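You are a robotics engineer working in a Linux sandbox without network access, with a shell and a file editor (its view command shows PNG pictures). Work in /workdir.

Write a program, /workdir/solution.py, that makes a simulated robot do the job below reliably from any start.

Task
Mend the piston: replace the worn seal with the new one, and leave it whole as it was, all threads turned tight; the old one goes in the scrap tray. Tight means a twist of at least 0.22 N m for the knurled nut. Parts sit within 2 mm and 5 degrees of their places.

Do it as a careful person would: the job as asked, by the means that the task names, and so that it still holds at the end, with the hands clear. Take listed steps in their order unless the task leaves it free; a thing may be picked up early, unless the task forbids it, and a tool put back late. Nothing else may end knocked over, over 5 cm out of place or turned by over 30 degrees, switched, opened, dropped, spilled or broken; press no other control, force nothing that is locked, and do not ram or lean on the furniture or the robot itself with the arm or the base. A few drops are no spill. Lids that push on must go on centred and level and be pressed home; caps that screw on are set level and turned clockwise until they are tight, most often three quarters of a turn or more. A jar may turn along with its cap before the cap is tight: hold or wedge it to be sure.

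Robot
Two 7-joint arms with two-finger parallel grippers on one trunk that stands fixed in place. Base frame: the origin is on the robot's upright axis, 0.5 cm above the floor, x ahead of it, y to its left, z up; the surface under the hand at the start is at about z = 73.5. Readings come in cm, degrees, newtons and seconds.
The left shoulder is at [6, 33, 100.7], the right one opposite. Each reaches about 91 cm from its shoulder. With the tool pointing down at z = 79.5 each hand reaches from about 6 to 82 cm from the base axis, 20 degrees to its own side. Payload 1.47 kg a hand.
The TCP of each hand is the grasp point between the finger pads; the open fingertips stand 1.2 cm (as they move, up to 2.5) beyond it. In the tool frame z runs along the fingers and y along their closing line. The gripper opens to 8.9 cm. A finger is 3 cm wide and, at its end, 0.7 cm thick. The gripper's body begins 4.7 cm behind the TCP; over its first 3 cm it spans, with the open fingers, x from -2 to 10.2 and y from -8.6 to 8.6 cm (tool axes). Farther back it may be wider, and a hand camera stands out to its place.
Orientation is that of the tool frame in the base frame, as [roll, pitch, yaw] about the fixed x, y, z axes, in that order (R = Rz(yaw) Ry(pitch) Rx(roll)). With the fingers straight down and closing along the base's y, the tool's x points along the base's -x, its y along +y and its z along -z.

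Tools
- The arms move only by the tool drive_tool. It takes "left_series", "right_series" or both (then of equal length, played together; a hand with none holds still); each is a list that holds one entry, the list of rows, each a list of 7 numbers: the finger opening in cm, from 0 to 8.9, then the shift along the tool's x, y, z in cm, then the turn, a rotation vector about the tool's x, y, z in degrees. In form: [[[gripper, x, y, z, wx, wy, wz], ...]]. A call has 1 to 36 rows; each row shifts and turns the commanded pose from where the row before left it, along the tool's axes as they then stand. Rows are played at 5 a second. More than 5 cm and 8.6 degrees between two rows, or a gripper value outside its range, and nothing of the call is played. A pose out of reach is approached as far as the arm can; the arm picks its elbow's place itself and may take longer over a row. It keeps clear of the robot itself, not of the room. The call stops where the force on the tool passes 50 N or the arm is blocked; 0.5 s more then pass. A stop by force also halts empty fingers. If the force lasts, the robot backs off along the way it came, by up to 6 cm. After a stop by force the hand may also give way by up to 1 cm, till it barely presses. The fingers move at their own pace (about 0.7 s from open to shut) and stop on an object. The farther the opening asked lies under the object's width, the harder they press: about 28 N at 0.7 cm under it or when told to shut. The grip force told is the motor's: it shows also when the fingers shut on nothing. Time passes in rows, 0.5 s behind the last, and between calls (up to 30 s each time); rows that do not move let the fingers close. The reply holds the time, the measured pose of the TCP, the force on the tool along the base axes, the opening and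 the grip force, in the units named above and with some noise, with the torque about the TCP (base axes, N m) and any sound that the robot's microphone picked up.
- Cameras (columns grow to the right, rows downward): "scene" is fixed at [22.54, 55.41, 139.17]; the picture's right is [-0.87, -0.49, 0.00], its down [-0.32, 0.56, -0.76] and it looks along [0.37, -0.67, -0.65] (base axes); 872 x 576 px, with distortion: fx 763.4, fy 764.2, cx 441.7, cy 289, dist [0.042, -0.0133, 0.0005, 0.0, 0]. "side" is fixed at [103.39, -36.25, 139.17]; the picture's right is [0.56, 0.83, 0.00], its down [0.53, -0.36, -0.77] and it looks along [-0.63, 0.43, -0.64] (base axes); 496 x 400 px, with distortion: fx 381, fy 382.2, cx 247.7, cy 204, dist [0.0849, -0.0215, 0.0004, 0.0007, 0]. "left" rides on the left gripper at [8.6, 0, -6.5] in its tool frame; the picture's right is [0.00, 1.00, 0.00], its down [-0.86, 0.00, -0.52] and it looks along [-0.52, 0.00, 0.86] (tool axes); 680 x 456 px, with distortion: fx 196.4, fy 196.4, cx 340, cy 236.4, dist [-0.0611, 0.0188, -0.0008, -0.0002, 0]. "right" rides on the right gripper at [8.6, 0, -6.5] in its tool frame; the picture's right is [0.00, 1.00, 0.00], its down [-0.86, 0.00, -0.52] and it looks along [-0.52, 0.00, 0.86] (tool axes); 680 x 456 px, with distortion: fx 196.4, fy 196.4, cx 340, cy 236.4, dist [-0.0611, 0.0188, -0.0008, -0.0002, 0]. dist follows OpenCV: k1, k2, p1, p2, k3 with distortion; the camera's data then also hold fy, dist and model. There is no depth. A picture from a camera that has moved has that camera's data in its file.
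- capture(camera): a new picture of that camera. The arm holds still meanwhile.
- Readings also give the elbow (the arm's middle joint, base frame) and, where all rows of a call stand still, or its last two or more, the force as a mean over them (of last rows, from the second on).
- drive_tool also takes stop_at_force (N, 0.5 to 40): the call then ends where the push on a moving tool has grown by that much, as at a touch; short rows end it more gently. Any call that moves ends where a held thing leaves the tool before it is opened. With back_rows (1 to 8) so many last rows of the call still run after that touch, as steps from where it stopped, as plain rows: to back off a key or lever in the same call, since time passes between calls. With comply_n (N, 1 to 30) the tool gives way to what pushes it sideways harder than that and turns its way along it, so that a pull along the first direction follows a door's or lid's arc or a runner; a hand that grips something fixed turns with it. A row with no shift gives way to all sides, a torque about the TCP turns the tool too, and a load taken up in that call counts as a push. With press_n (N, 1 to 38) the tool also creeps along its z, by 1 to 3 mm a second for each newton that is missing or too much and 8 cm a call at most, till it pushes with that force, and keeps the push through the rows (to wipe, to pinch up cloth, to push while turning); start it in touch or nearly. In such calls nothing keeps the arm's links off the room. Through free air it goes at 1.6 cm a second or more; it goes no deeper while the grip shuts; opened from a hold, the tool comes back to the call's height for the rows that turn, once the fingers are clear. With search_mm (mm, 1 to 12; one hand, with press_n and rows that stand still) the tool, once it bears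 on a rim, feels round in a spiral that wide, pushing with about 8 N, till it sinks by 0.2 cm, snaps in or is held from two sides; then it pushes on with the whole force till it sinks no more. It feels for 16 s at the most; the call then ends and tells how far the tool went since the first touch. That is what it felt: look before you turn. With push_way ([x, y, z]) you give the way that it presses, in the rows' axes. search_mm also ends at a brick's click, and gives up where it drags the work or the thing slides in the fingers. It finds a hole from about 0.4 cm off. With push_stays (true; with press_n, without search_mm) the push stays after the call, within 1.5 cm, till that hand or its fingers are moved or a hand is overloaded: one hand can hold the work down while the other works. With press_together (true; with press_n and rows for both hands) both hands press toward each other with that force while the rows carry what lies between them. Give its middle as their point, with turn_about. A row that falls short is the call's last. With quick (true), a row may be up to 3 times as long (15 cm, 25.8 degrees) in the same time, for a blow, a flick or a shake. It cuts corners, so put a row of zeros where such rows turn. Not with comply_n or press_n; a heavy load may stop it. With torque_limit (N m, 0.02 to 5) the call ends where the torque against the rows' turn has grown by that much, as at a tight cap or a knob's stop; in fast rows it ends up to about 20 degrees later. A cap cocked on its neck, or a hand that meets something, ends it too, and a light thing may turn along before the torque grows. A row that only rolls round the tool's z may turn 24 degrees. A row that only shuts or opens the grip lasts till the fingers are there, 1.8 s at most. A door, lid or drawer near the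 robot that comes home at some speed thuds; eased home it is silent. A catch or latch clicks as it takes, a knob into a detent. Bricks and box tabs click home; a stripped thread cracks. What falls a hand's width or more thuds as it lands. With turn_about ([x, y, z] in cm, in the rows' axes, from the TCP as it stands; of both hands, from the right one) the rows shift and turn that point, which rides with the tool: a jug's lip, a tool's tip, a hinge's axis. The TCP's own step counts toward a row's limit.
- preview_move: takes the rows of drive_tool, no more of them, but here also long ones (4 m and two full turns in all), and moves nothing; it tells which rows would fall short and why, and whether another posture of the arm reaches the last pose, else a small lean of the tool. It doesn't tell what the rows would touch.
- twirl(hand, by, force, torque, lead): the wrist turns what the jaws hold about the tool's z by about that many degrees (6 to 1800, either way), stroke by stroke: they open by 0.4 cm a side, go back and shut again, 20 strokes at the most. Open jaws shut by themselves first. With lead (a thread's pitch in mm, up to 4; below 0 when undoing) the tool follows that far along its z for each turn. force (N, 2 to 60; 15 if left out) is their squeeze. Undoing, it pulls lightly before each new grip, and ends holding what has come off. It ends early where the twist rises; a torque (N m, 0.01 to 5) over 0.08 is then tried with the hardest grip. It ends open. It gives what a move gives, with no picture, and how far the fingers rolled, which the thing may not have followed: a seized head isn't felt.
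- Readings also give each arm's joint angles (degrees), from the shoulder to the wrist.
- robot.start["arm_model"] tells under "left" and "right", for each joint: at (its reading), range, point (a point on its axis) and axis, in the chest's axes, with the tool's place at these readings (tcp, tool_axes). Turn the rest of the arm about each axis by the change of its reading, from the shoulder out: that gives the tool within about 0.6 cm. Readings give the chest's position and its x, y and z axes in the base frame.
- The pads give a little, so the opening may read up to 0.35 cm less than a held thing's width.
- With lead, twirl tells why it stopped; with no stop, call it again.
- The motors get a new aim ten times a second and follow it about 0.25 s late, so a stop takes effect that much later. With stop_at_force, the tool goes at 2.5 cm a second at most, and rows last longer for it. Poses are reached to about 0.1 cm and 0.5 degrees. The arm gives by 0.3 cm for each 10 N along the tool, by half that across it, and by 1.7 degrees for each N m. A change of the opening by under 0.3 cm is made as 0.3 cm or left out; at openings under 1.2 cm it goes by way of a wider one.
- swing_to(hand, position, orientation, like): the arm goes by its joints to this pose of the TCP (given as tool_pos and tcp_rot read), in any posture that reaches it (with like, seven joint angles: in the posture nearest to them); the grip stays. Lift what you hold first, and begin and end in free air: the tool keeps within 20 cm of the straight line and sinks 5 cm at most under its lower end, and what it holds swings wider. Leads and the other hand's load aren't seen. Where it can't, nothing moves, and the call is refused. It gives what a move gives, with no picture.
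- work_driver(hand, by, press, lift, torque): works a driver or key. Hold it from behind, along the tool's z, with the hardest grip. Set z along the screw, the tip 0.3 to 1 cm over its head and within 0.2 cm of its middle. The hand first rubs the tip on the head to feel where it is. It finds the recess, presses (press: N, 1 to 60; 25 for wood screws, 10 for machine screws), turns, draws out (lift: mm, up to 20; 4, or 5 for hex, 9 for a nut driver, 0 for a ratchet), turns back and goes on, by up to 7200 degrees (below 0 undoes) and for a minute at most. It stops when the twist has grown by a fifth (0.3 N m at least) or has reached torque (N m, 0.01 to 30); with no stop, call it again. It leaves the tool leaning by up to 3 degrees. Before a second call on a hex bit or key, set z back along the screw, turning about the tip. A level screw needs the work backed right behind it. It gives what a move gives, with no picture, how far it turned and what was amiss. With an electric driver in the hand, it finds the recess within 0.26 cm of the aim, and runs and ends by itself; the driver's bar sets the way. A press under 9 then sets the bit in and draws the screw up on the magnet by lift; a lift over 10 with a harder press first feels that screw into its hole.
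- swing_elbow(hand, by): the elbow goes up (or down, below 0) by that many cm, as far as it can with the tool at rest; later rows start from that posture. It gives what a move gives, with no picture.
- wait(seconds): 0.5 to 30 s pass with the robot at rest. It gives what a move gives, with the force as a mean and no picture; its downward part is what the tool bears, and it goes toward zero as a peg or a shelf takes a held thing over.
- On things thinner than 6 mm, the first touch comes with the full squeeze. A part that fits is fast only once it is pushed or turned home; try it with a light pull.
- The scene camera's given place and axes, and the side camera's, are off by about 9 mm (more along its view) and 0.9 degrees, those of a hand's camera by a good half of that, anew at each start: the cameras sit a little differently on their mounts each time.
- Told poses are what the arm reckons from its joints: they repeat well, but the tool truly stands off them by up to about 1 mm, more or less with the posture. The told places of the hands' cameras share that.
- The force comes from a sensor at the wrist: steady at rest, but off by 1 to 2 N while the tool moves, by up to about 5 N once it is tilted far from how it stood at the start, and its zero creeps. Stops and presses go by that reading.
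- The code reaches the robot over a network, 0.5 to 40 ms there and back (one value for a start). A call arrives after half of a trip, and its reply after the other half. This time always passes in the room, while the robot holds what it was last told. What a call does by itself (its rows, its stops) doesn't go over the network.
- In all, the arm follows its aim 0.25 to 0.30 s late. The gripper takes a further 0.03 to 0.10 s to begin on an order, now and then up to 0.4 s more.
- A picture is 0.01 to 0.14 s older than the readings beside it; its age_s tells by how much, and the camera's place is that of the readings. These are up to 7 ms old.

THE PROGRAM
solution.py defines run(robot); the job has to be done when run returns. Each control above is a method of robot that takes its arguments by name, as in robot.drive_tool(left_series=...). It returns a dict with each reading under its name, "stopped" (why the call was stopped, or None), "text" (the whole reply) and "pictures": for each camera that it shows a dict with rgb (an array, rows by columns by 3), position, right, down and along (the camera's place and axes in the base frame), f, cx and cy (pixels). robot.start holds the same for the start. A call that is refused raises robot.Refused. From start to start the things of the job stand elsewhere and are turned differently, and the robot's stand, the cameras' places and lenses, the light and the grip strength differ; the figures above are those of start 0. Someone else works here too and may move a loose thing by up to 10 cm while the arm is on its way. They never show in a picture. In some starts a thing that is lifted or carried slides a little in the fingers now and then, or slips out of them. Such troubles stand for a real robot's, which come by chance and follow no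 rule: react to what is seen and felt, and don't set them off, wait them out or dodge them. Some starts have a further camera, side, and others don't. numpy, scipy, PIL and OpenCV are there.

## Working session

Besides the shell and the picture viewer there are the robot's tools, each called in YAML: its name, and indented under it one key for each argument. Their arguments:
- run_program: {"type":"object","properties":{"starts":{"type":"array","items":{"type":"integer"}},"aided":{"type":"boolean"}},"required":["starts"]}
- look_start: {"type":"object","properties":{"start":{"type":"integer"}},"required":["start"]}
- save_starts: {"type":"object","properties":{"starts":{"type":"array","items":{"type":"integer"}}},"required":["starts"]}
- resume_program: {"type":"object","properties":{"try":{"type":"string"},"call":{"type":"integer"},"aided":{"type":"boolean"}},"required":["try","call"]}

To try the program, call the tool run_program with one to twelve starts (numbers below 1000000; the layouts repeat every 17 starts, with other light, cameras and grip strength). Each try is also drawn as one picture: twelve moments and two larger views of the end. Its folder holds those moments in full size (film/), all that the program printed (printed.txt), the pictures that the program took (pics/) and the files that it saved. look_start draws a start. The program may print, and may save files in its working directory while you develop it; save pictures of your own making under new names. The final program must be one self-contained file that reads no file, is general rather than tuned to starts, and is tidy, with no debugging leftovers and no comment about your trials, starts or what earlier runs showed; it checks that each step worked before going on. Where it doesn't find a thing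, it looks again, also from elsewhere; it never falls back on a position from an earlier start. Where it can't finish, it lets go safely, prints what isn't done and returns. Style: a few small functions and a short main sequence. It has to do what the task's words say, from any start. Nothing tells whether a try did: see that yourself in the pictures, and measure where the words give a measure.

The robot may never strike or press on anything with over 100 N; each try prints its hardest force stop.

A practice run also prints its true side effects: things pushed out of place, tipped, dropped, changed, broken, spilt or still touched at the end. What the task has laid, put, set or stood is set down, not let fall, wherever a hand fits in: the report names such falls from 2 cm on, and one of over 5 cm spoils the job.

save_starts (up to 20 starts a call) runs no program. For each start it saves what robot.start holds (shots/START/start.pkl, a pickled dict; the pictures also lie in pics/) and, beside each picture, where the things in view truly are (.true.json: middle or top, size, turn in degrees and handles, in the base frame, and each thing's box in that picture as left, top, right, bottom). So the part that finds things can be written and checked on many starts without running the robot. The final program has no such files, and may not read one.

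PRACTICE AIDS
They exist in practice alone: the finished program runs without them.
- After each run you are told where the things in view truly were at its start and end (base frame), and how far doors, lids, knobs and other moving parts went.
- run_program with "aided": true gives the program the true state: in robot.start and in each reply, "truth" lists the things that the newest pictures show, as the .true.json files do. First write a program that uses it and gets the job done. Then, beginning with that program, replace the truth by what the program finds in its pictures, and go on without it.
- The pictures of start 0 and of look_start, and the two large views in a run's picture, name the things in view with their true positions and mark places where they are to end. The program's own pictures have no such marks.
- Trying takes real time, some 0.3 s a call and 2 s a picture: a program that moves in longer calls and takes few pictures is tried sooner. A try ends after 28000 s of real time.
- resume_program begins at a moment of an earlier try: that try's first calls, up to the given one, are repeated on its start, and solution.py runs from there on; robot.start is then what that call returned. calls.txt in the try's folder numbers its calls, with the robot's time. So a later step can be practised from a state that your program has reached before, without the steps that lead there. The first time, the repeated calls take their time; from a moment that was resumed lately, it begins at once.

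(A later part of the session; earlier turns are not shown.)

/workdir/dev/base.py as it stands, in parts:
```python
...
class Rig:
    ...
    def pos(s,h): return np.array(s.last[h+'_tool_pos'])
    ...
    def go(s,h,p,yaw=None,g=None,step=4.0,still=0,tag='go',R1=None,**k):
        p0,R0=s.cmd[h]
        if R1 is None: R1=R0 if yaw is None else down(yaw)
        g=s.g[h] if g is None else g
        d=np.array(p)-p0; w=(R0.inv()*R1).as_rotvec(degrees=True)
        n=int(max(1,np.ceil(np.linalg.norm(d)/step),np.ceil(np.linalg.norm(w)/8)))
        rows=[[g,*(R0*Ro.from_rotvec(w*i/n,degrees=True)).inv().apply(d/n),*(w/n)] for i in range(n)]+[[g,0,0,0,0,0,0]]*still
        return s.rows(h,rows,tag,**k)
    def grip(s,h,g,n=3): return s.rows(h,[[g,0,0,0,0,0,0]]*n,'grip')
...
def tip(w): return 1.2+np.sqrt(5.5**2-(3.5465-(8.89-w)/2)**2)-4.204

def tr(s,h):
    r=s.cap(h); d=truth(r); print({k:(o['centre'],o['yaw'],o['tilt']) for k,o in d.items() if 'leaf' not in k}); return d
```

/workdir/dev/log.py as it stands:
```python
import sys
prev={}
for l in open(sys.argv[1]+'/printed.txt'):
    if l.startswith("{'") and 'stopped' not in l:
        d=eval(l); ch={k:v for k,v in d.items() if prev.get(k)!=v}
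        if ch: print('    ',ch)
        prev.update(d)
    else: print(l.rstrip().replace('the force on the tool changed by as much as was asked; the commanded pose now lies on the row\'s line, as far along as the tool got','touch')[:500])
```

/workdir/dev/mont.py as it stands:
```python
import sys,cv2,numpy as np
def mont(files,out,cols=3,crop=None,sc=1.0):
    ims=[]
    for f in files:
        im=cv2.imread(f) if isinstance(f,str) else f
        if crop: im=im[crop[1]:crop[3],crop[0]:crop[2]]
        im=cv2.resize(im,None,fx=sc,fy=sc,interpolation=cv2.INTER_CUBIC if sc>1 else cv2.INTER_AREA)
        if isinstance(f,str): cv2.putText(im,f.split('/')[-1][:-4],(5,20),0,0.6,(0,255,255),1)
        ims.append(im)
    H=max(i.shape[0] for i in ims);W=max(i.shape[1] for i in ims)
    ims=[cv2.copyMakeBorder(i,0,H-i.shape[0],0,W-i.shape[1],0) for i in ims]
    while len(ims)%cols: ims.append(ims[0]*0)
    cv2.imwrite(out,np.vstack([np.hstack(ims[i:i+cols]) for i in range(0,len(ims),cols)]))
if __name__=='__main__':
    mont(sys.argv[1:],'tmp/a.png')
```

```bash
cd /workdir; python3 dev/log.py runs/005_start0
```

```text
     {'filler piston': ([55.6, 4.6, 79.5], -82.0, 0), 'seal': ([55.7, 4.6, 84.0], -94.0, 0), 'guide ring': ([64.9, -14.2, 74.5], -83.0, 0), 'end plate': ([50.9, -23.0, 74.4], -83.0, 0), 'knurled nut': ([52.1, -13.1, 74.8], -80.0, 0), 'worn seal': ([54.2, 19.7, 74.5], -82.0, 0), 'scrap tray': ([54.3, 19.8, 75.0], -83.0, 0), 'service tray': ([58.2, -18.9, 74.1], -94.0, 0)}
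grip t 271.2 [55.62, 4.68, 85.73] [179.9, -0.1, 179.9] F [-0.1, 0.4, 0.2] T [-0.07, -0.01, -0.01] w 6.48 gf 0.2 | None []
go t 272.0 [55.64, 4.61, 88.38] [179.9, -0.2, 179.9] F [0.2, 0.3, -0.5] T [-0.05, 0.04, -0.02] w 6.48 gf 0.0 | None []
grip t 273.3 [55.65, 4.6, 88.5] [179.9, -0.1, 179.9] F [-0.1, 0.2, 0.3] T [-0.05, -0.01, -0.02] w 3.27 gf 0.1 | None []
go t 275.8 [55.64, 4.61, 87.08] [179.9, -0.2, 179.9] F [-0.4, 0.4, 0.3] T [-0.08, -0.05, -0.02] w 3.27 gf 0.1 | stopped in row 10 (right hand): touch []
push t 277.0 [55.63, 4.65, 87.08] [-179.7, 0.1, -179.6] F [-1.0, -0.2, 3.4] T [-0.07, 0.03, -0.03] w 3.27 gf 0.1 | None []
push t 278.1 [55.63, 4.66, 87.07] [-179.7, 0.0, -179.6] F [-2.1, -1.6, 6.4] T [-0.12, 0.11, -0.01] w 3.32 gf 1.1 | None []
push t 279.3 [55.63, 4.65, 87.07] [-179.7, 0.1, -179.6] F [-1.6, -0.2, 8.7] T [-0.19, 0.15, -0.02] w 3.27 gf 0.7 | None []
push t 280.4 [55.62, 4.69, 87.07] [-179.7, 0.2, -179.6] F [-2.1, -1.7, 11.4] T [-0.25, 0.19, -0.01] w 3.32 gf 0.8 | None []
push t 281.6 [55.63, 4.7, 87.07] [-179.7, 0.1, -179.6] F [-3.5, -1.9, 14.3] T [-0.29, 0.27, -0.03] w 3.35 gf 1.7 | None []
push t 282.8 [55.62, 4.69, 87.07] [-179.7, 0.2, -179.6] F [-2.8, -1.7, 16.7] T [-0.34, 0.29, -0.02] w 3.35 gf 2.2 | None []
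push t 283.9 [55.62, 4.71, 87.06] [-179.7, 0.2, -179.6] F [-4.4, -2.9, 20.9] T [-0.42, 0.38, -0.03] w 3.4 gf 3.1 | None []
push t 285.1 [55.61, 4.71, 87.06] [-179.7, 0.3, -179.6] F [-3.3, -2.7, 23.1] T [-0.4, 0.38, -0.02] w 3.4 gf 3.3 | None []
push t 286.3 [55.6, 4.72, 87.05] [-179.7, 0.4, -179.6] F [-4.5, -3.6, 26.1] T [-0.48, 0.41, -0.02] w 3.43 gf 4.2 | None []
push t 287.4 [55.6, 4.72, 87.05] [-179.7, 0.5, -179.6] F [-3.6, -3.2, 28.4] T [-0.52, 0.45, -0.01] w 3.43 gf 4.6 | None []
push t 288.6 [55.6, 4.72, 87.05] [-179.8, 0.5, -179.6] F [-5.2, -3.2, 31.2] T [-0.53, 0.49, -0.02] w 3.48 gf 4.4 | None []
go t 289.5 [55.61, 4.63, 90.78] [-179.6, 0.1, -179.6] F [-0.4, 0.2, 0.0] T [-0.04, -0.04, -0.02] w 3.27 gf 0.1 | stopped in row 3 (right hand): the held thing left the tool; the commanded pose is now the measured one []
     {'seal': ([55.5, 4.6, 83.2], -93.0, 1)}
guide ring
go t 291.3 [64.79, -14.05, 90.94] [179.7, -0.2, -180.0] F [-0.2, 1.0, 0.0] T [-0.16, -0.03, -0.02] w 6.48 gf 0.0 | None []
go t 292.8 [64.82, -14.1, 79.95] [179.9, -0.1, 179.9] F [-0.1, 0.6, 0.0] T [-0.1, -0.02, -0.01] w 6.48 gf 0.0 | None []
go t 295.2 [64.84, -14.15, 76.38] [179.9, -0.1, 179.9] F [0.0, 0.1, 0.2] T [-0.03, 0.01, -0.02] w 6.48 gf 0.1 | None []
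grip t 296.8 [64.84, -14.15, 76.39] [179.8, -0.2, 179.9] F [0.2, 0.3, 0.6] T [-0.06, 0.02, -0.02] w 5.05 gf 27.6 | None []
go t 298.3 [64.87, -14.14, 89.98] [179.9, -0.1, 179.9] F [-0.3, 0.3, -0.3] T [-0.06, -0.03, -0.02] w 5.05 gf 27.3 | None []
go t 300.4 [55.58, 4.66, 89.94] [179.9, -0.1, 179.9] F [0.0, 0.7, -0.2] T [-0.11, 0.01, -0.02] w 4.97 gf 25.8 | None []
     {'guide ring': ([55.6, 4.6, 88.1], -78.0, 0)}
go t 305.4 [55.58, 4.67, 86.25] [179.9, -0.1, 179.9] F [-0.3, 0.4, 0.6] T [-0.1, -0.04, -0.02] w 4.97 gf 26.2 | stopped in row 22 (right hand): touch []
     {'seal': ([55.5, 4.6, 83.2], -93.0, 0), 'guide ring': ([55.7, 4.6, 84.4], -78.0, 0)}
grip t 306.8 [55.58, 4.67, 86.25] [179.9, -0.1, 179.9] F [-0.1, 0.3, 0.3] T [-0.06, -0.02, -0.02] w 6.48 gf 0.0 | None []
go t 308.1 [55.61, 4.62, 91.02] [179.9, -0.1, 179.9] F [-0.2, 0.6, -0.1] T [-0.1, -0.03, -0.01] w 6.48 gf 0.1 | None []
end plate
go t 310.1 [50.89, -22.97, 90.96] [179.8, -0.1, 179.9] F [0.0, 0.6, -0.1] T [-0.11, 0.02, -0.02] w 6.21 gf 0.1 | None []
go t 311.6 [50.97, -22.99, 79.95] [179.9, -0.1, 179.9] F [-0.3, 0.2, 0.2] T [-0.04, -0.04, -0.01] w 6.21 gf 0.1 | None []
go t 314.0 [50.93, -22.97, 76.42] [179.9, -0.1, 179.9] F [-0.2, 0.5, 0.1] T [-0.08, -0.03, -0.02] w 6.21 gf 0.1 | None []
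grip t 315.4 [50.93, -22.97, 76.42] [179.9, -0.1, 179.9] F [-0.2, 0.5, 0.1] T [-0.1, -0.06, -0.01] w 4.75 gf 27.8 | None []
go t 316.7 [50.95, -22.98, 90.03] [179.9, -0.2, 179.9] F [-0.8, 0.4, -1.1] T [-0.08, -0.12, -0.02] w 4.75 gf 27.8 | None []
go t 319.1 [55.59, 4.65, 89.95] [-180.0, -0.1, -179.9] F [-0.3, 0.5, -1.1] T [-0.08, -0.05, -0.01] w 4.75 gf 27.5 | None []
     {'end plate': ([55.6, 4.6, 88.0], -83.0, 0)}
go t 322.7 [55.63, 4.62, 87.47] [-180.0, -0.1, -180.0] F [0.0, 0.9, 0.2] T [-0.12, -0.03, -0.02] w 4.75 gf 27.5 | stopped in row 15 (right hand): touch []
     {'seal': ([55.6, 4.6, 83.2], -93.0, 0), 'end plate': ([55.6, 4.6, 85.5], -83.0, 0)}
grip t 324.1 [55.63, 4.62, 87.47] [-180.0, -0.1, -180.0] F [-0.2, 0.7, 0.2] T [-0.12, -0.04, -0.01] w 6.21 gf 0.1 | None []
go t 325.2 [55.55, 4.67, 91.04] [-180.0, -0.1, -180.0] F [-0.2, 0.2, 0.1] T [-0.05, -0.03, -0.03] w 6.21 gf 0.1 | None []
     {'end plate': ([55.6, 4.6, 85.5], -82.0, 0)}
knurled nut
go t 326.8 [52.09, -13.07, 90.98] [179.9, 0.2, -179.8] F [-0.2, 0.7, 0.1] T [-0.11, -0.02, -0.03] w 4.81 gf 0.2 | None []
go t 328.4 [52.07, -13.11, 79.99] [180.0, 0.1, -179.9] F [-0.2, 0.6, 0.0] T [-0.09, -0.04, -0.02] w 4.81 gf 0.0 | None []
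go t 330.7 [52.1, -13.02, 76.58] [180.0, 0.1, -179.9] F [0.0, 0.2, 0.1] T [-0.05, 0.0, -0.01] w 4.81 gf 0.1 | None []
grip t 332.0 [52.1, -13.02, 76.59] [180.0, 0.1, -179.9] F [0.0, 0.4, 0.2] T [-0.08, -0.01, -0.01] w 3.35 gf 27.7 | None []
go t 333.4 [52.03, -13.08, 90.06] [180.0, 0.1, -179.9] F [0.0, -0.1, 0.3] T [0.0, 0.0, -0.02] w 3.35 gf 27.0 | None []
go t 335.3 [55.57, 4.64, 90.01] [179.9, 0.2, -179.9] F [-0.1, 0.3, -0.2] T [-0.06, -0.01, -0.02] w 3.35 gf 27.3 | None []
     {'knurled nut': ([55.6, 4.6, 88.2], -80.0, 0)}
go t 338.0 [55.58, 4.71, 88.6] [180.0, 0.1, -179.9] F [0.1, 0.4, 0.1] T [-0.05, 0.01, -0.01] w 3.35 gf 26.9 | stopped in row 10 (right hand): touch []
     {'seal': ([55.6, 4.6, 83.1], -93.0, 0), 'guide ring': ([55.7, 4.6, 84.3], -78.0, 0), 'end plate': ([55.7, 4.6, 85.4], -82.0, 0), 'knurled nut': ([55.6, 4.6, 86.8], -80.0, 0)}
twirl t 404.4 [55.61, 4.68, 88.43] [180.0, 0.4, -130.7] F [-0.3, 0.6, 0.1] T [-0.1, -0.06, -0.02] w 5.0 gf 0.2 | None ['fingers rolled: 1210.0', 'strokes: 7']
     {'seal': ([55.6, 4.6, 83.1], -94.0, 0), 'guide ring': ([55.7, 4.6, 84.3], -79.0, 0), 'end plate': ([55.6, 4.6, 85.4], -86.0, 0), 'knurled nut': ([55.7, 4.5, 86.8], 153.0, 0)}
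twirl t 466.6 [55.61, 4.67, 88.35] [-179.6, 0.0, -131.3] F [-0.1, 0.1, 0.4] T [-0.02, -0.02, -0.02] w 5.0 gf 0.0 | None ['fingers rolled: 900.0', 'strokes: 6']
     {'seal': ([55.6, 4.6, 83.0], -95.0, 0), 'guide ring': ([55.7, 4.6, 84.2], -79.0, 0), 'end plate': ([55.6, 4.5, 85.3], -87.0, 0), 'knurled nut': ([55.7, 4.7, 86.7], -27.0, 0)}
twirl t 529.1 [55.75, 4.67, 88.2] [179.8, -0.3, -131.6] F [-0.5, 0.6, 0.3] T [-0.1, -0.09, -0.02] w 4.91 gf 0.0 | None ['fingers rolled: 900.0', 'strokes: 6']
     {'seal': ([55.6, 4.6, 82.9], -95.0, 1), 'guide ring': ([55.7, 4.6, 84.1], -80.0, 1), 'end plate': ([55.6, 4.6, 85.2], -88.0, 1), 'knurled nut': ([55.7, 4.4, 86.6], 153.0, 1)}
go t 531.2 [55.56, 4.82, 88.23] [179.9, 0.2, -172.7] F [-0.5, 0.9, 0.6] T [-0.12, -0.07, -0.03] w 5.51 gf 0.1 | None []
grip t 532.8 [55.63, 4.61, 88.23] [179.9, 0.1, -172.8] F [-0.3, 0.7, 0.3] T [-0.11, -0.05, -0.02] w 3.35 gf 27.8 | None []
turn t 533.7 [55.63, 4.61, 88.22] [179.9, 0.1, -172.8] F [-0.3, 0.7, 0.2] T [-0.11, -0.05, -0.02] w 3.35 gf 27.9 | None []
turn t 534.7 [55.53, 4.59, 88.22] [-180.0, 0.2, -172.8] F [-0.2, 1.0, 1.8] T [-0.15, -0.01, -0.01] w 3.35 gf 27.8 | None []
turn t 535.6 [55.36, 4.48, 88.21] [180.0, 0.3, -173.2] F [0.8, 0.5, 2.6] T [-0.07, -0.04, -0.02] w 3.35 gf 28.1 | None []
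turn t 536.6 [55.32, 4.46, 88.2] [179.9, 0.2, -173.2] F [-0.9, 1.7, 2.8] T [-0.05, -0.07, 0.0] w 3.35 gf 27.7 | None []
turn t 537.5 [55.36, 4.4, 88.18] [179.9, 0.2, -173.7] F [0.1, 1.2, 2.8] T [-0.04, 0.03, -0.01] w 3.35 gf 28.2 | None []
turn t 538.5 [55.22, 4.16, 88.16] [179.3, 0.5, -174.0] F [-0.4, 0.2, 3.2] T [-0.01, -0.03, -0.02] w 3.35 gf 28.5 | None []
turn t 539.4 [55.15, 3.99, 88.14] [179.1, 0.7, -174.5] F [0.2, 1.5, 4.3] T [-0.05, -0.08, -0.03] w 3.35 gf 27.8 | None []
turn t 540.4 [55.11, 3.99, 88.13] [179.2, 0.8, -174.6] F [1.0, 0.7, 4.2] T [-0.05, -0.12, -0.04] w 3.35 gf 27.7 | None []
grip t 542.2 [55.11, 3.99, 88.13] [179.2, 0.8, -174.6] F [-0.3, 0.6, 0.1] T [-0.1, -0.04, -0.03] w 5.48 gf 0.0 | None []
go t 543.3 [54.66, 3.59, 94.47] [179.4, 0.4, -174.1] F [-0.2, 0.5, 0.3] T [-0.07, -0.04, -0.02] w 5.48 gf 0.1 | None []
     {'seal': ([55.6, 4.6, 82.8], -96.0, 1), 'guide ring': ([55.7, 4.6, 84.0], -80.0, 1), 'end plate': ([55.6, 4.5, 85.1], -88.0, 1), 'knurled nut': ([55.2, 4.0, 86.5], 150.0, 1)}
```

```bash
cd /workdir; python3 - <<'EOF'
import pickle,sys,cv2
sys.path.insert(0,'dev')
from mont import mont
L=lambda r,n:pickle.load(open(f'runs/{r}/cap_{n}.pkl','rb'))['pictures']['right']['rgb'][:,:,::-1].copy()
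mont([L('003_start0',27),L('004_start0',3),L('004_start0',4),L('004_start0',5),L('004_start0',6),L('004_start0',7),L('005_start0',2),L('005_start0',3),L('005_start0',6)],'tmp/a.png',3,(240,190,440,370),3.3)
EOF
```

```text
(no output)
```

View /workdir/tmp/a.png

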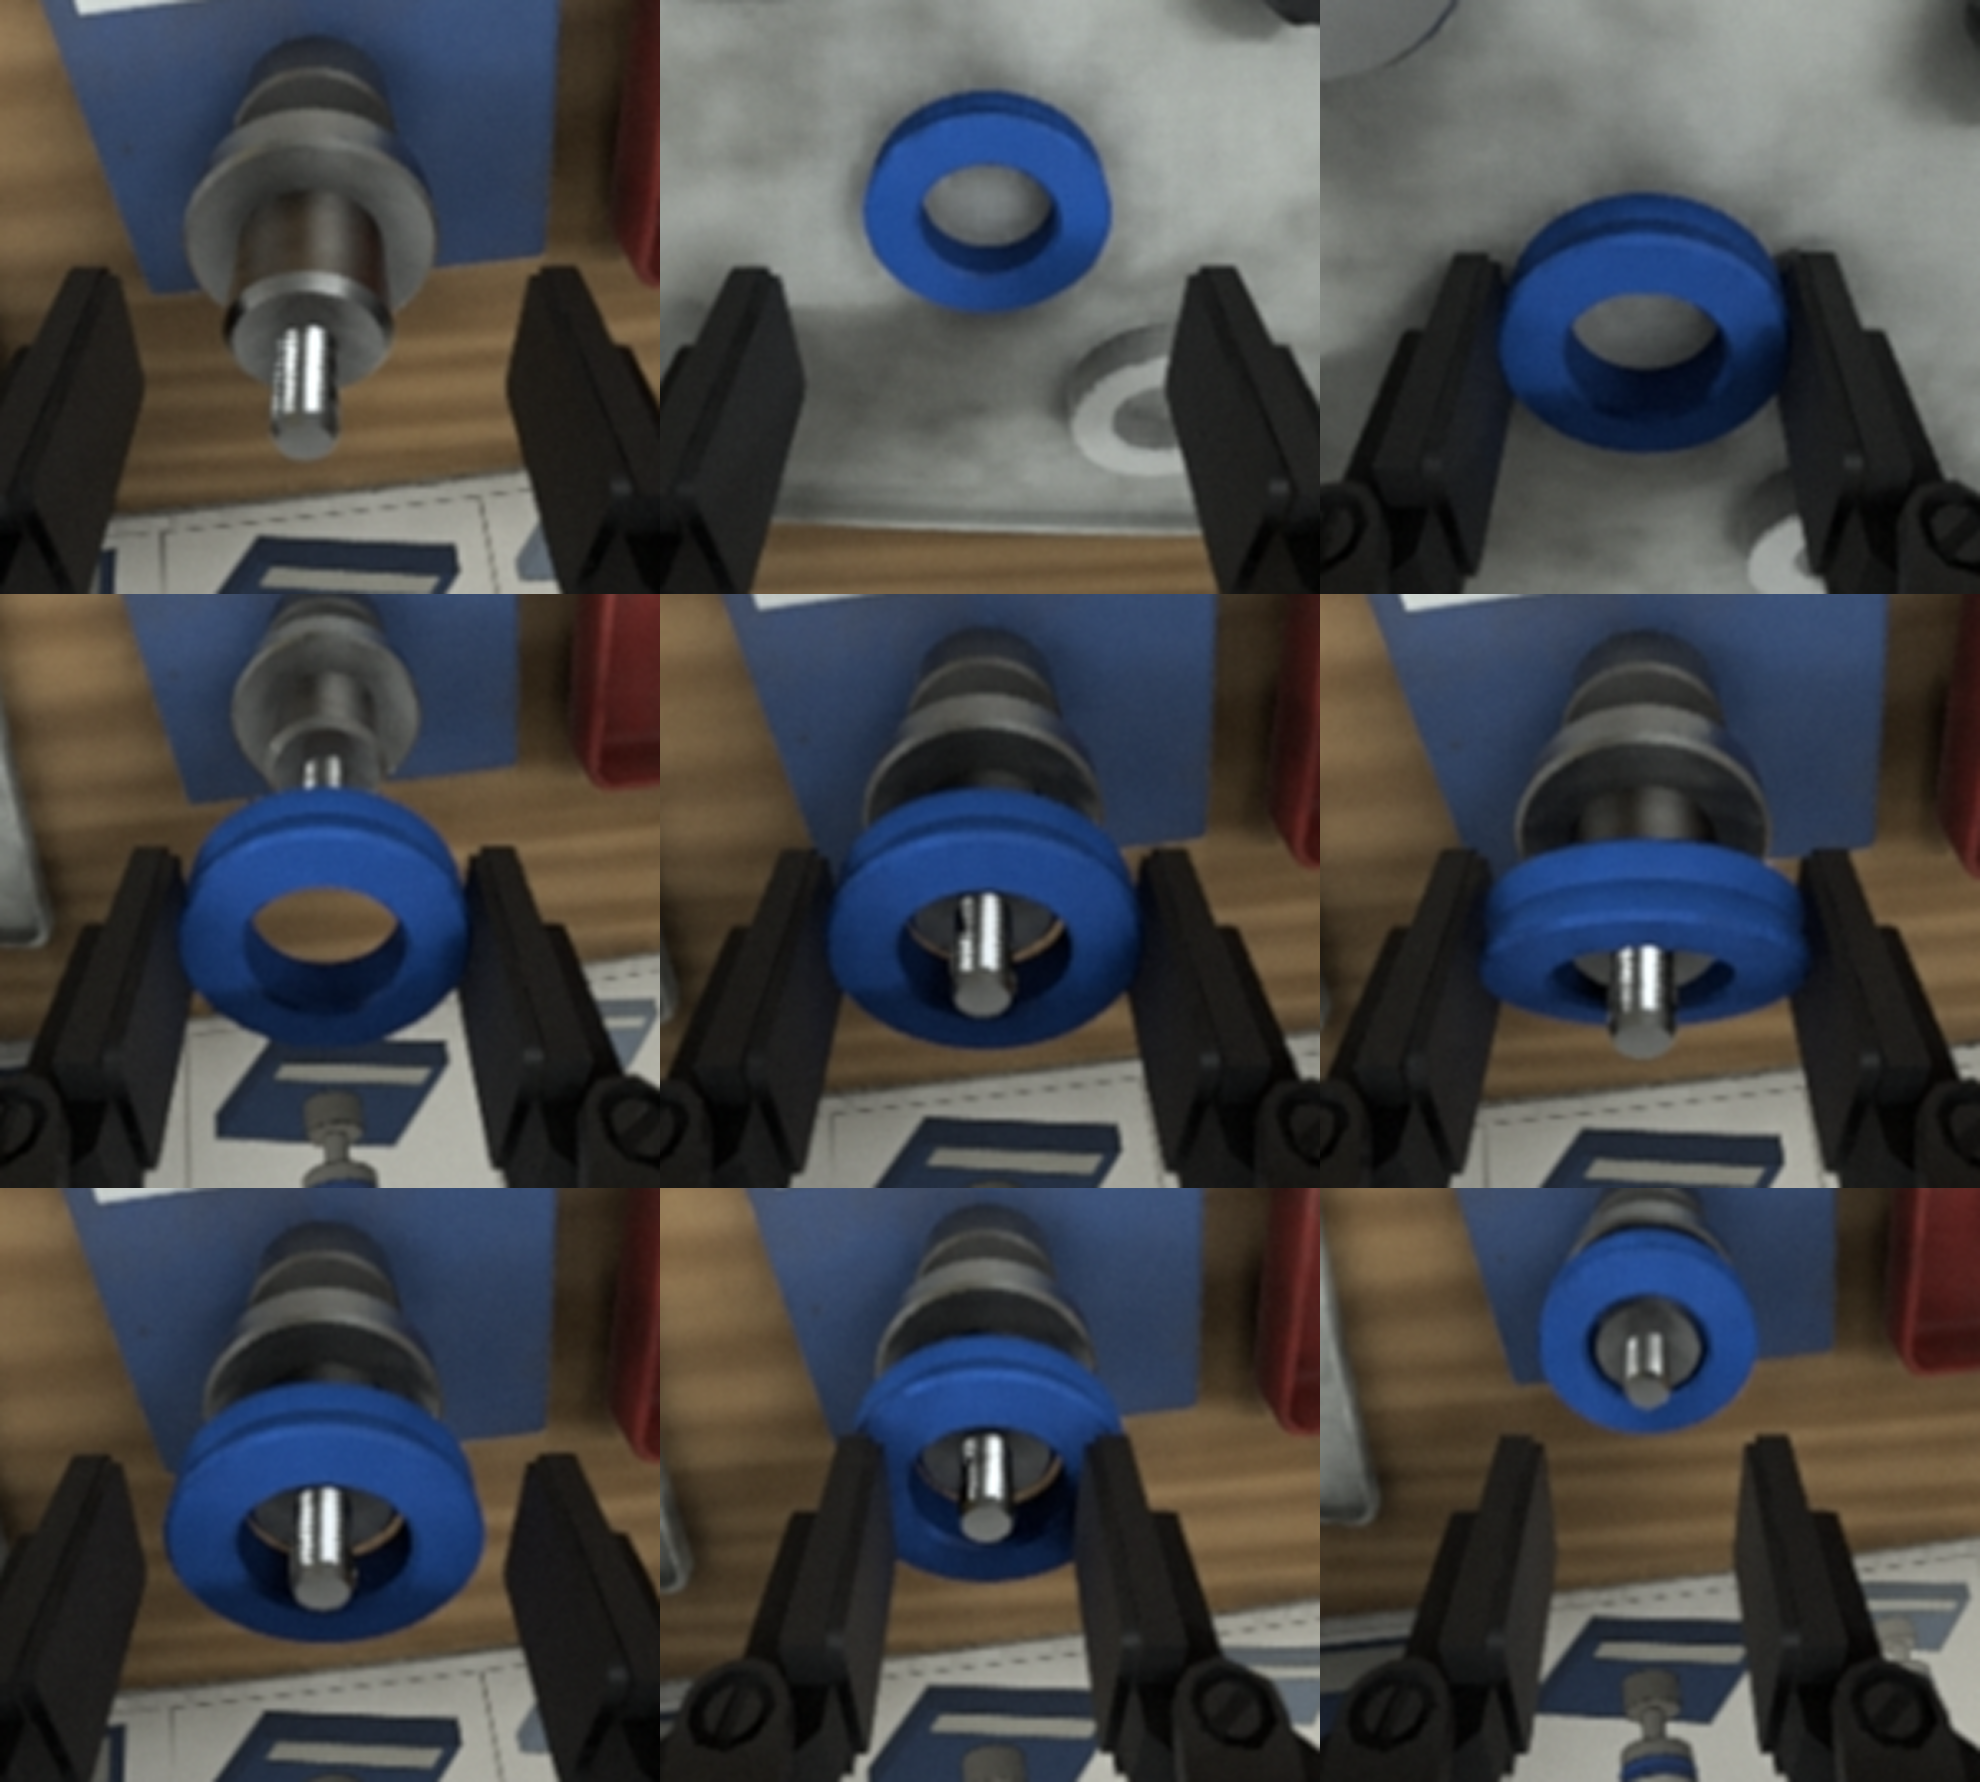

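```bash
cd /workdir; cat > dev/top.py <<'EOF'
import pickle,cv2,numpy as np,sys
sys.path.insert(0,'dev')
from mont import mont
def project(p,X):
    d=X-p['position']; z=d@p['along']; x=d@p['right']/z; y=d@p['down']/z
    k1,k2,p1,p2,k3=p['dist']; r=x*x+y*y; g=1+r*(k1+r*(k2+r*k3))
    u=p['cx']+p['f']*(x*g+2*p1*x*y+p2*(r+2*x*x)); v=p['cy']+p['fy']*(y*g+p1*(r+2*y*y)+2*p2*x*y)
    return np.where(z>0,u,-9),v
if __name__=='__main__':
  ims=[]
  for s in range(17):
    d=pickle.load(open(f'shots/{s}/start.pkl','rb')); p=d['pictures']['right']
    xs,ys=np.meshgrid(np.arange(95,10,-0.25),np.arange(60,-62,-0.25),indexing='ij')
    u,v=project(p,np.dstack([xs,ys,xs*0+73.8]))
    im=cv2.remap(p['rgb'][:,:,::-1].copy(),u.astype('f4'),v.astype('f4'),1)
    for sy in (33,-33): cv2.circle(im,(int((60-sy)*4),int((95-6)*4)),69*4,(0,255,0),1)
    cv2.putText(im,str(s),(10,30),0,1,(0,255,255),2)
    ims.append(im)
  mont(ims,'tmp/a.png',4)
EOF
python3 dev/top.py
```

```text
(no output)
```

View /workdir/tmp/a.png

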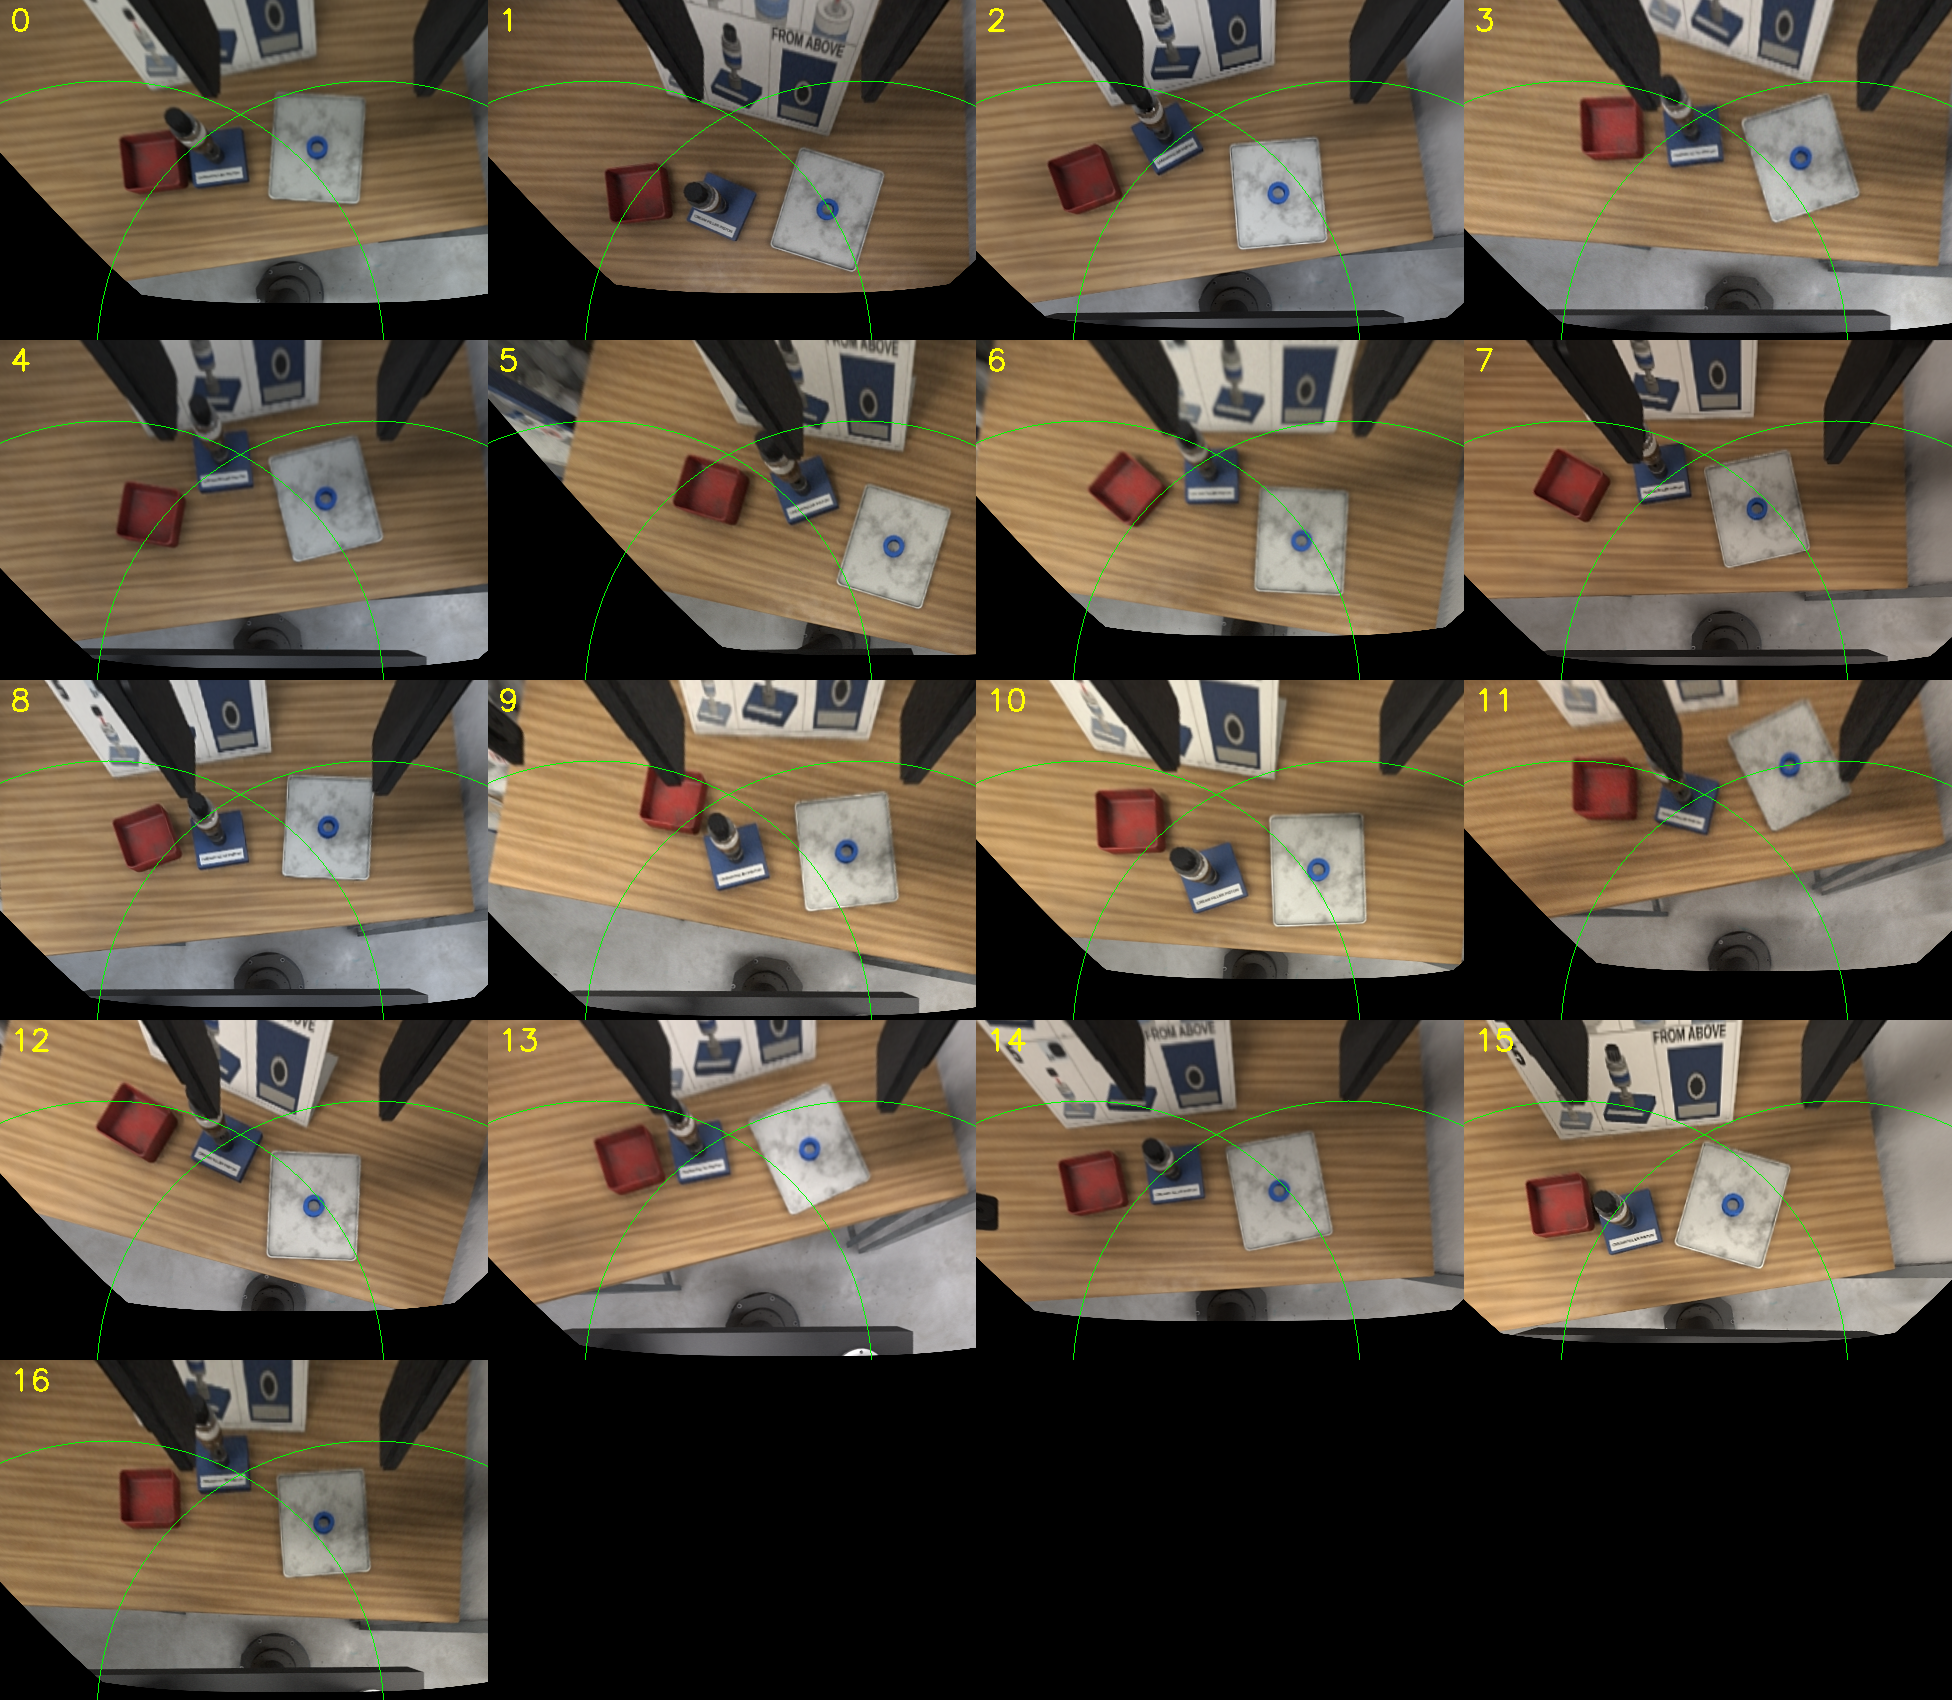

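```bash
cd /workdir; grep -n -E " (156.4) s" runs/004_start0/calls.txt
cat > dev/e5.py <<'EOF'
def play(s,h):
    p=s.cmd[h][0].copy()
    for d in ([.5,0,0],[-.5,0,0],[0,0,0],[0,.5,0],[0,-.5,0],[0,0,0]):
        s.go(h,p+d,0,step=0.15,still=2,tag='play%s'%d)
def run(robot):
    s=Rig(robot); h='right'; z0=73.5; c=np.array([55.8,4.92]); s.g[h]=4.0
    for name,d,zb,spot in (('plate',4.8,83.7,[42,5]),('ring',5.1,82.5,[42,-3]),('worn',5.2,81.3,[41,13])):
        print(name)
        if name!='plate':
            s.go(h,[*c,91],0,g=d+1.4)
            s.go(h,[*c,zb+0.25+tip(d)],0,step=1,stop_at_force=5,still=2)
            s.grip(h,d-0.8)
        if name=='ring': s.go(h,s.pos(h)+[0,0,0.2])
        if name=='worn':
            for i in range(25):
                F=np.array(s.last[h+'_force']); p=s.cmd[h][0]
                s.go(h,p+[0.012*F[0]+0.04,0.012*F[1]+0.03,0.15],0,step=0.1,tag='pull')
                if i>3: tr(s,h)
                if i>3 and s.last[h+'_force'][2]>-2: break
        else: play(s,h)
        s.go(h,[*c,91],0,step=0.5,stop_at_force=35)
        s.go(h,[*spot,91],0)
        s.go(h,[*spot,78],0)
        s.go(h,[*spot,75.5],0,step=0.2,stop_at_force=3); s.grip(h,d+1.4); tr(s,h)
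        s.go(h,[*spot,91],0)
    T=tr(s,h); d=5.2
    c=np.array(T['filler piston']['centre'][:2])+[0,0.05]
    spot=np.array(T['seal']['centre'][:2])+[0.05,0.05]
    s.go(h,[*spot,91],0,g=d+1.4)
    s.go(h,[*spot,80],0,still=2)
    s.go(h,[*spot,73.9+0.15+tip(d)],0,step=1,stop_at_force=5,still=2)
    s.grip(h,5.0); tr(s,h)
    s.grip(h,4.6); tr(s,h)
    s.grip(h,4.0); tr(s,h)
    s.grip(h,0); tr(s,h)
    s.grip(h,4.4)
    s.go(h,[*spot,90],0)
    s.go(h,[*c,90],0,still=2); tr(s,h)
    s.go(h,[*c,83],0,step=0.2,stop_at_force=4); tr(s,h)
    s.go(h,s.pos(h)+[0,0,0.3]); play(s,h)
    for i in range(30):
        F=np.array(s.last[h+'_force']); p=s.cmd[h][0]
        s.go(h,p+[0.012*F[0],0.012*F[1],-0.2],0,step=0.1,tag='push')
        if i%2: tr(s,h)
        if s.last[h+'_force'][2]>33: break
    s.grip(h,6.5)
    s.go(h,[*c,91],0,still=2); tr(s,h)
EOF
cat dev/base.py dev/e5.py > solution.py
```

```text
32:32 156.4 s drive_tool
```

resume_program:
  try: "004_start0"
  call: 32
  aided: true

```text
start 0: the program ran to its end; ended at 321 s after 141 calls; force stops 0; side effects: none; picture: runs/006_start0/film.png
truly, at the start (base frame, cm): filler piston middle [55.8, 4.9, 79.5], turned -83.0 degrees; seal middle [58.2, -18.9, 74.5], turned -94.0 degrees; guide ring middle [55.8, 4.9, 83.1], turned -83.0 degrees; end plate middle [55.8, 4.9, 84.2], turned -83.0 degrees; knurled nut middle [55.8, 4.9, 85.6], turned -83.0 degrees; worn seal middle [55.8, 4.9, 81.9], turned -83.0 degrees; scrap tray top [54.3, 19.8, 73.9], turned -83.0 degrees; service tray middle [58.2, -18.9, 74.1], turned -94.0 degrees; scrap tray middle [54.3, 19.8, 75.0], turned -83.0 degrees
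truly, at the end (base frame, cm): filler piston middle [55.8, 4.9, 79.5], turned -83.0 degrees; seal middle [55.8, 5.0, 81.9], turned -94.0 degrees; guide ring middle [41.9, -3.0, 74.1], turned -83.0 degrees; end plate middle [42.1, 5.0, 74.0], turned -83.0 degrees; knurled nut middle [52.1, -13.1, 74.8], turned -80.0 degrees; worn seal middle [40.9, 13.0, 74.1], turned -83.0 degrees; scrap tray top [54.3, 19.8, 73.9], turned -83.0 degrees; scrap tray middle [54.3, 19.8, 75.0], turned -83.0 degrees; service tray middle [58.2, -18.9, 74.1], turned -94.0 degrees; piston leaflet middle [87.0, 3.7, 86.8], turned -78.0 degrees
83.0, 0), 'service tray': ([58.2, -18.9, 74.1], -94.0, 0)}
push t 310.9 [55.86, 5.05, 83.04] [179.4, 1.2, -179.9] F [-1.1, -2.3, 28.8] T [-0.15, 0.02, 0.07] w 5.16 gf 27.8 | None []
push t 312.1 [55.88, 5.06, 82.84] [179.3, 1.2, -179.9] F [-1.8, -1.3, 28.8] T [-0.15, 0.0, 0.06] w 5.16 gf 28.2 | None []
{'filler piston': ([55.8, 4.9, 79.5], -83.0, 0), 'seal': ([55.8, 5.0, 81.9], -94.0, 0), 'guide ring': ([41.9, -3.0, 74.1], -83.0, 0), 'end plate': ([42.1, 5.0, 74.0], -83.0, 0), 'knurled nut': ([52.1, -13.1, 74.8], -80.0, 0), 'worn seal': ([40.9, 13.0, 74.1], -83.0, 0), 'scrap tray': ([54.3, 19.8, 75.0], -83.0, 0), 'service tray': ([58.2, -18.9, 74.1], -94.0, 0)}
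push t 313.3 [55.88, 5.05, 82.68] [179.2, 1.3, -179.9] F [-0.4, -0.2, 29.1] T [-0.16, 0.02, 0.07] w 5.16 gf 28.0 | None []
push t 314.4 [55.87, 5.06, 82.48] [179.2, 1.3, -179.9] F [-0.4, -0.5, 29.0] T [-0.13, 0.03, 0.06] w 5.16 gf 28.3 | None []
{'filler piston': ([55.8, 4.9, 79.5], -83.0, 0), 'seal': ([55.8, 5.0, 81.9], -94.0, 0), 'guide ring': ([41.9, -3.0, 74.1], -83.0, 0), 'end plate': ([42.1, 5.0, 74.0], -83.0, 0), 'knurled nut': ([52.1, -13.1, 74.8], -80.0, 0), 'worn seal': ([40.9, 13.0, 74.1], -83.0, 0), 'scrap tray': ([54.3, 19.8, 75.0], -83.0, 0), 'service tray': ([58.2, -18.9, 74.1], -94.0, 0)}
push t 315.6 [55.87, 5.06, 82.26] [179.2, 1.3, -179.9] F [-0.3, -0.5, 29.2] T [-0.12, 0.04, 0.07] w 5.16 gf 27.7 | None []
push t 316.8 [55.88, 5.06, 82.03] [179.3, 1.2, -179.8] F [-0.4, -0.2, 29.1] T [-0.14, 0.05, 0.08] w 5.16 gf 27.7 | None []
{'filler piston': ([55.8, 4.9, 79.5], -83.0, 0), 'seal': ([55.8, 5.0, 81.9], -94.0, 0), 'guide ring': ([41.9, -3.0, 74.1], -83.0, 0), 'end plate': ([42.1, 5.0, 74.0], -83.0, 0), 'knurled nut': ([52.1, -13.1, 74.8], -80.0, 0), 'worn seal': ([40.9, 13.0, 74.1], -83.0, 0), 'scrap tray': ([54.3, 19.8, 75.0], -83.0, 0), 'service tray': ([58.2, -18.9, 74.1], -94.0, 0)}
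grip t 319.0 [55.89, 5.06, 82.04] [179.3, 1.2, -179.9] F [0.1, 0.3, 0.6] T [-0.06, 0.02, -0.02] w 6.51 gf 0.0 | None []
go t 320.6 [55.74, 4.91, 90.69] [-180.0, -0.1, -179.8] F [0.3, 0.2, 0.1] T [-0.04, 0.04, -0.02] w 6.51 gf 0.0 | None []
{'filler piston': ([55.8, 4.9, 79.5], -83.0, 0), 'seal': ([55.8, 5.0, 81.9], -94.0, 0), 'guide ring': ([41.9, -3.0, 74.1], -83.0, 0), 'end plate': ([42.1, 5.0, 74.0], -83.0, 0), 'knurled nut': ([52.1, -13.1, 74.8], -80.0, 0), 'worn seal': ([40.9, 13.0, 74.1], -83.0, 0), 'scrap tray': ([54.3, 19.8, 75.0], -83.0, 0), 'service tray': ([58.2, -18.9, 74.1], -94.0, 0)}
```

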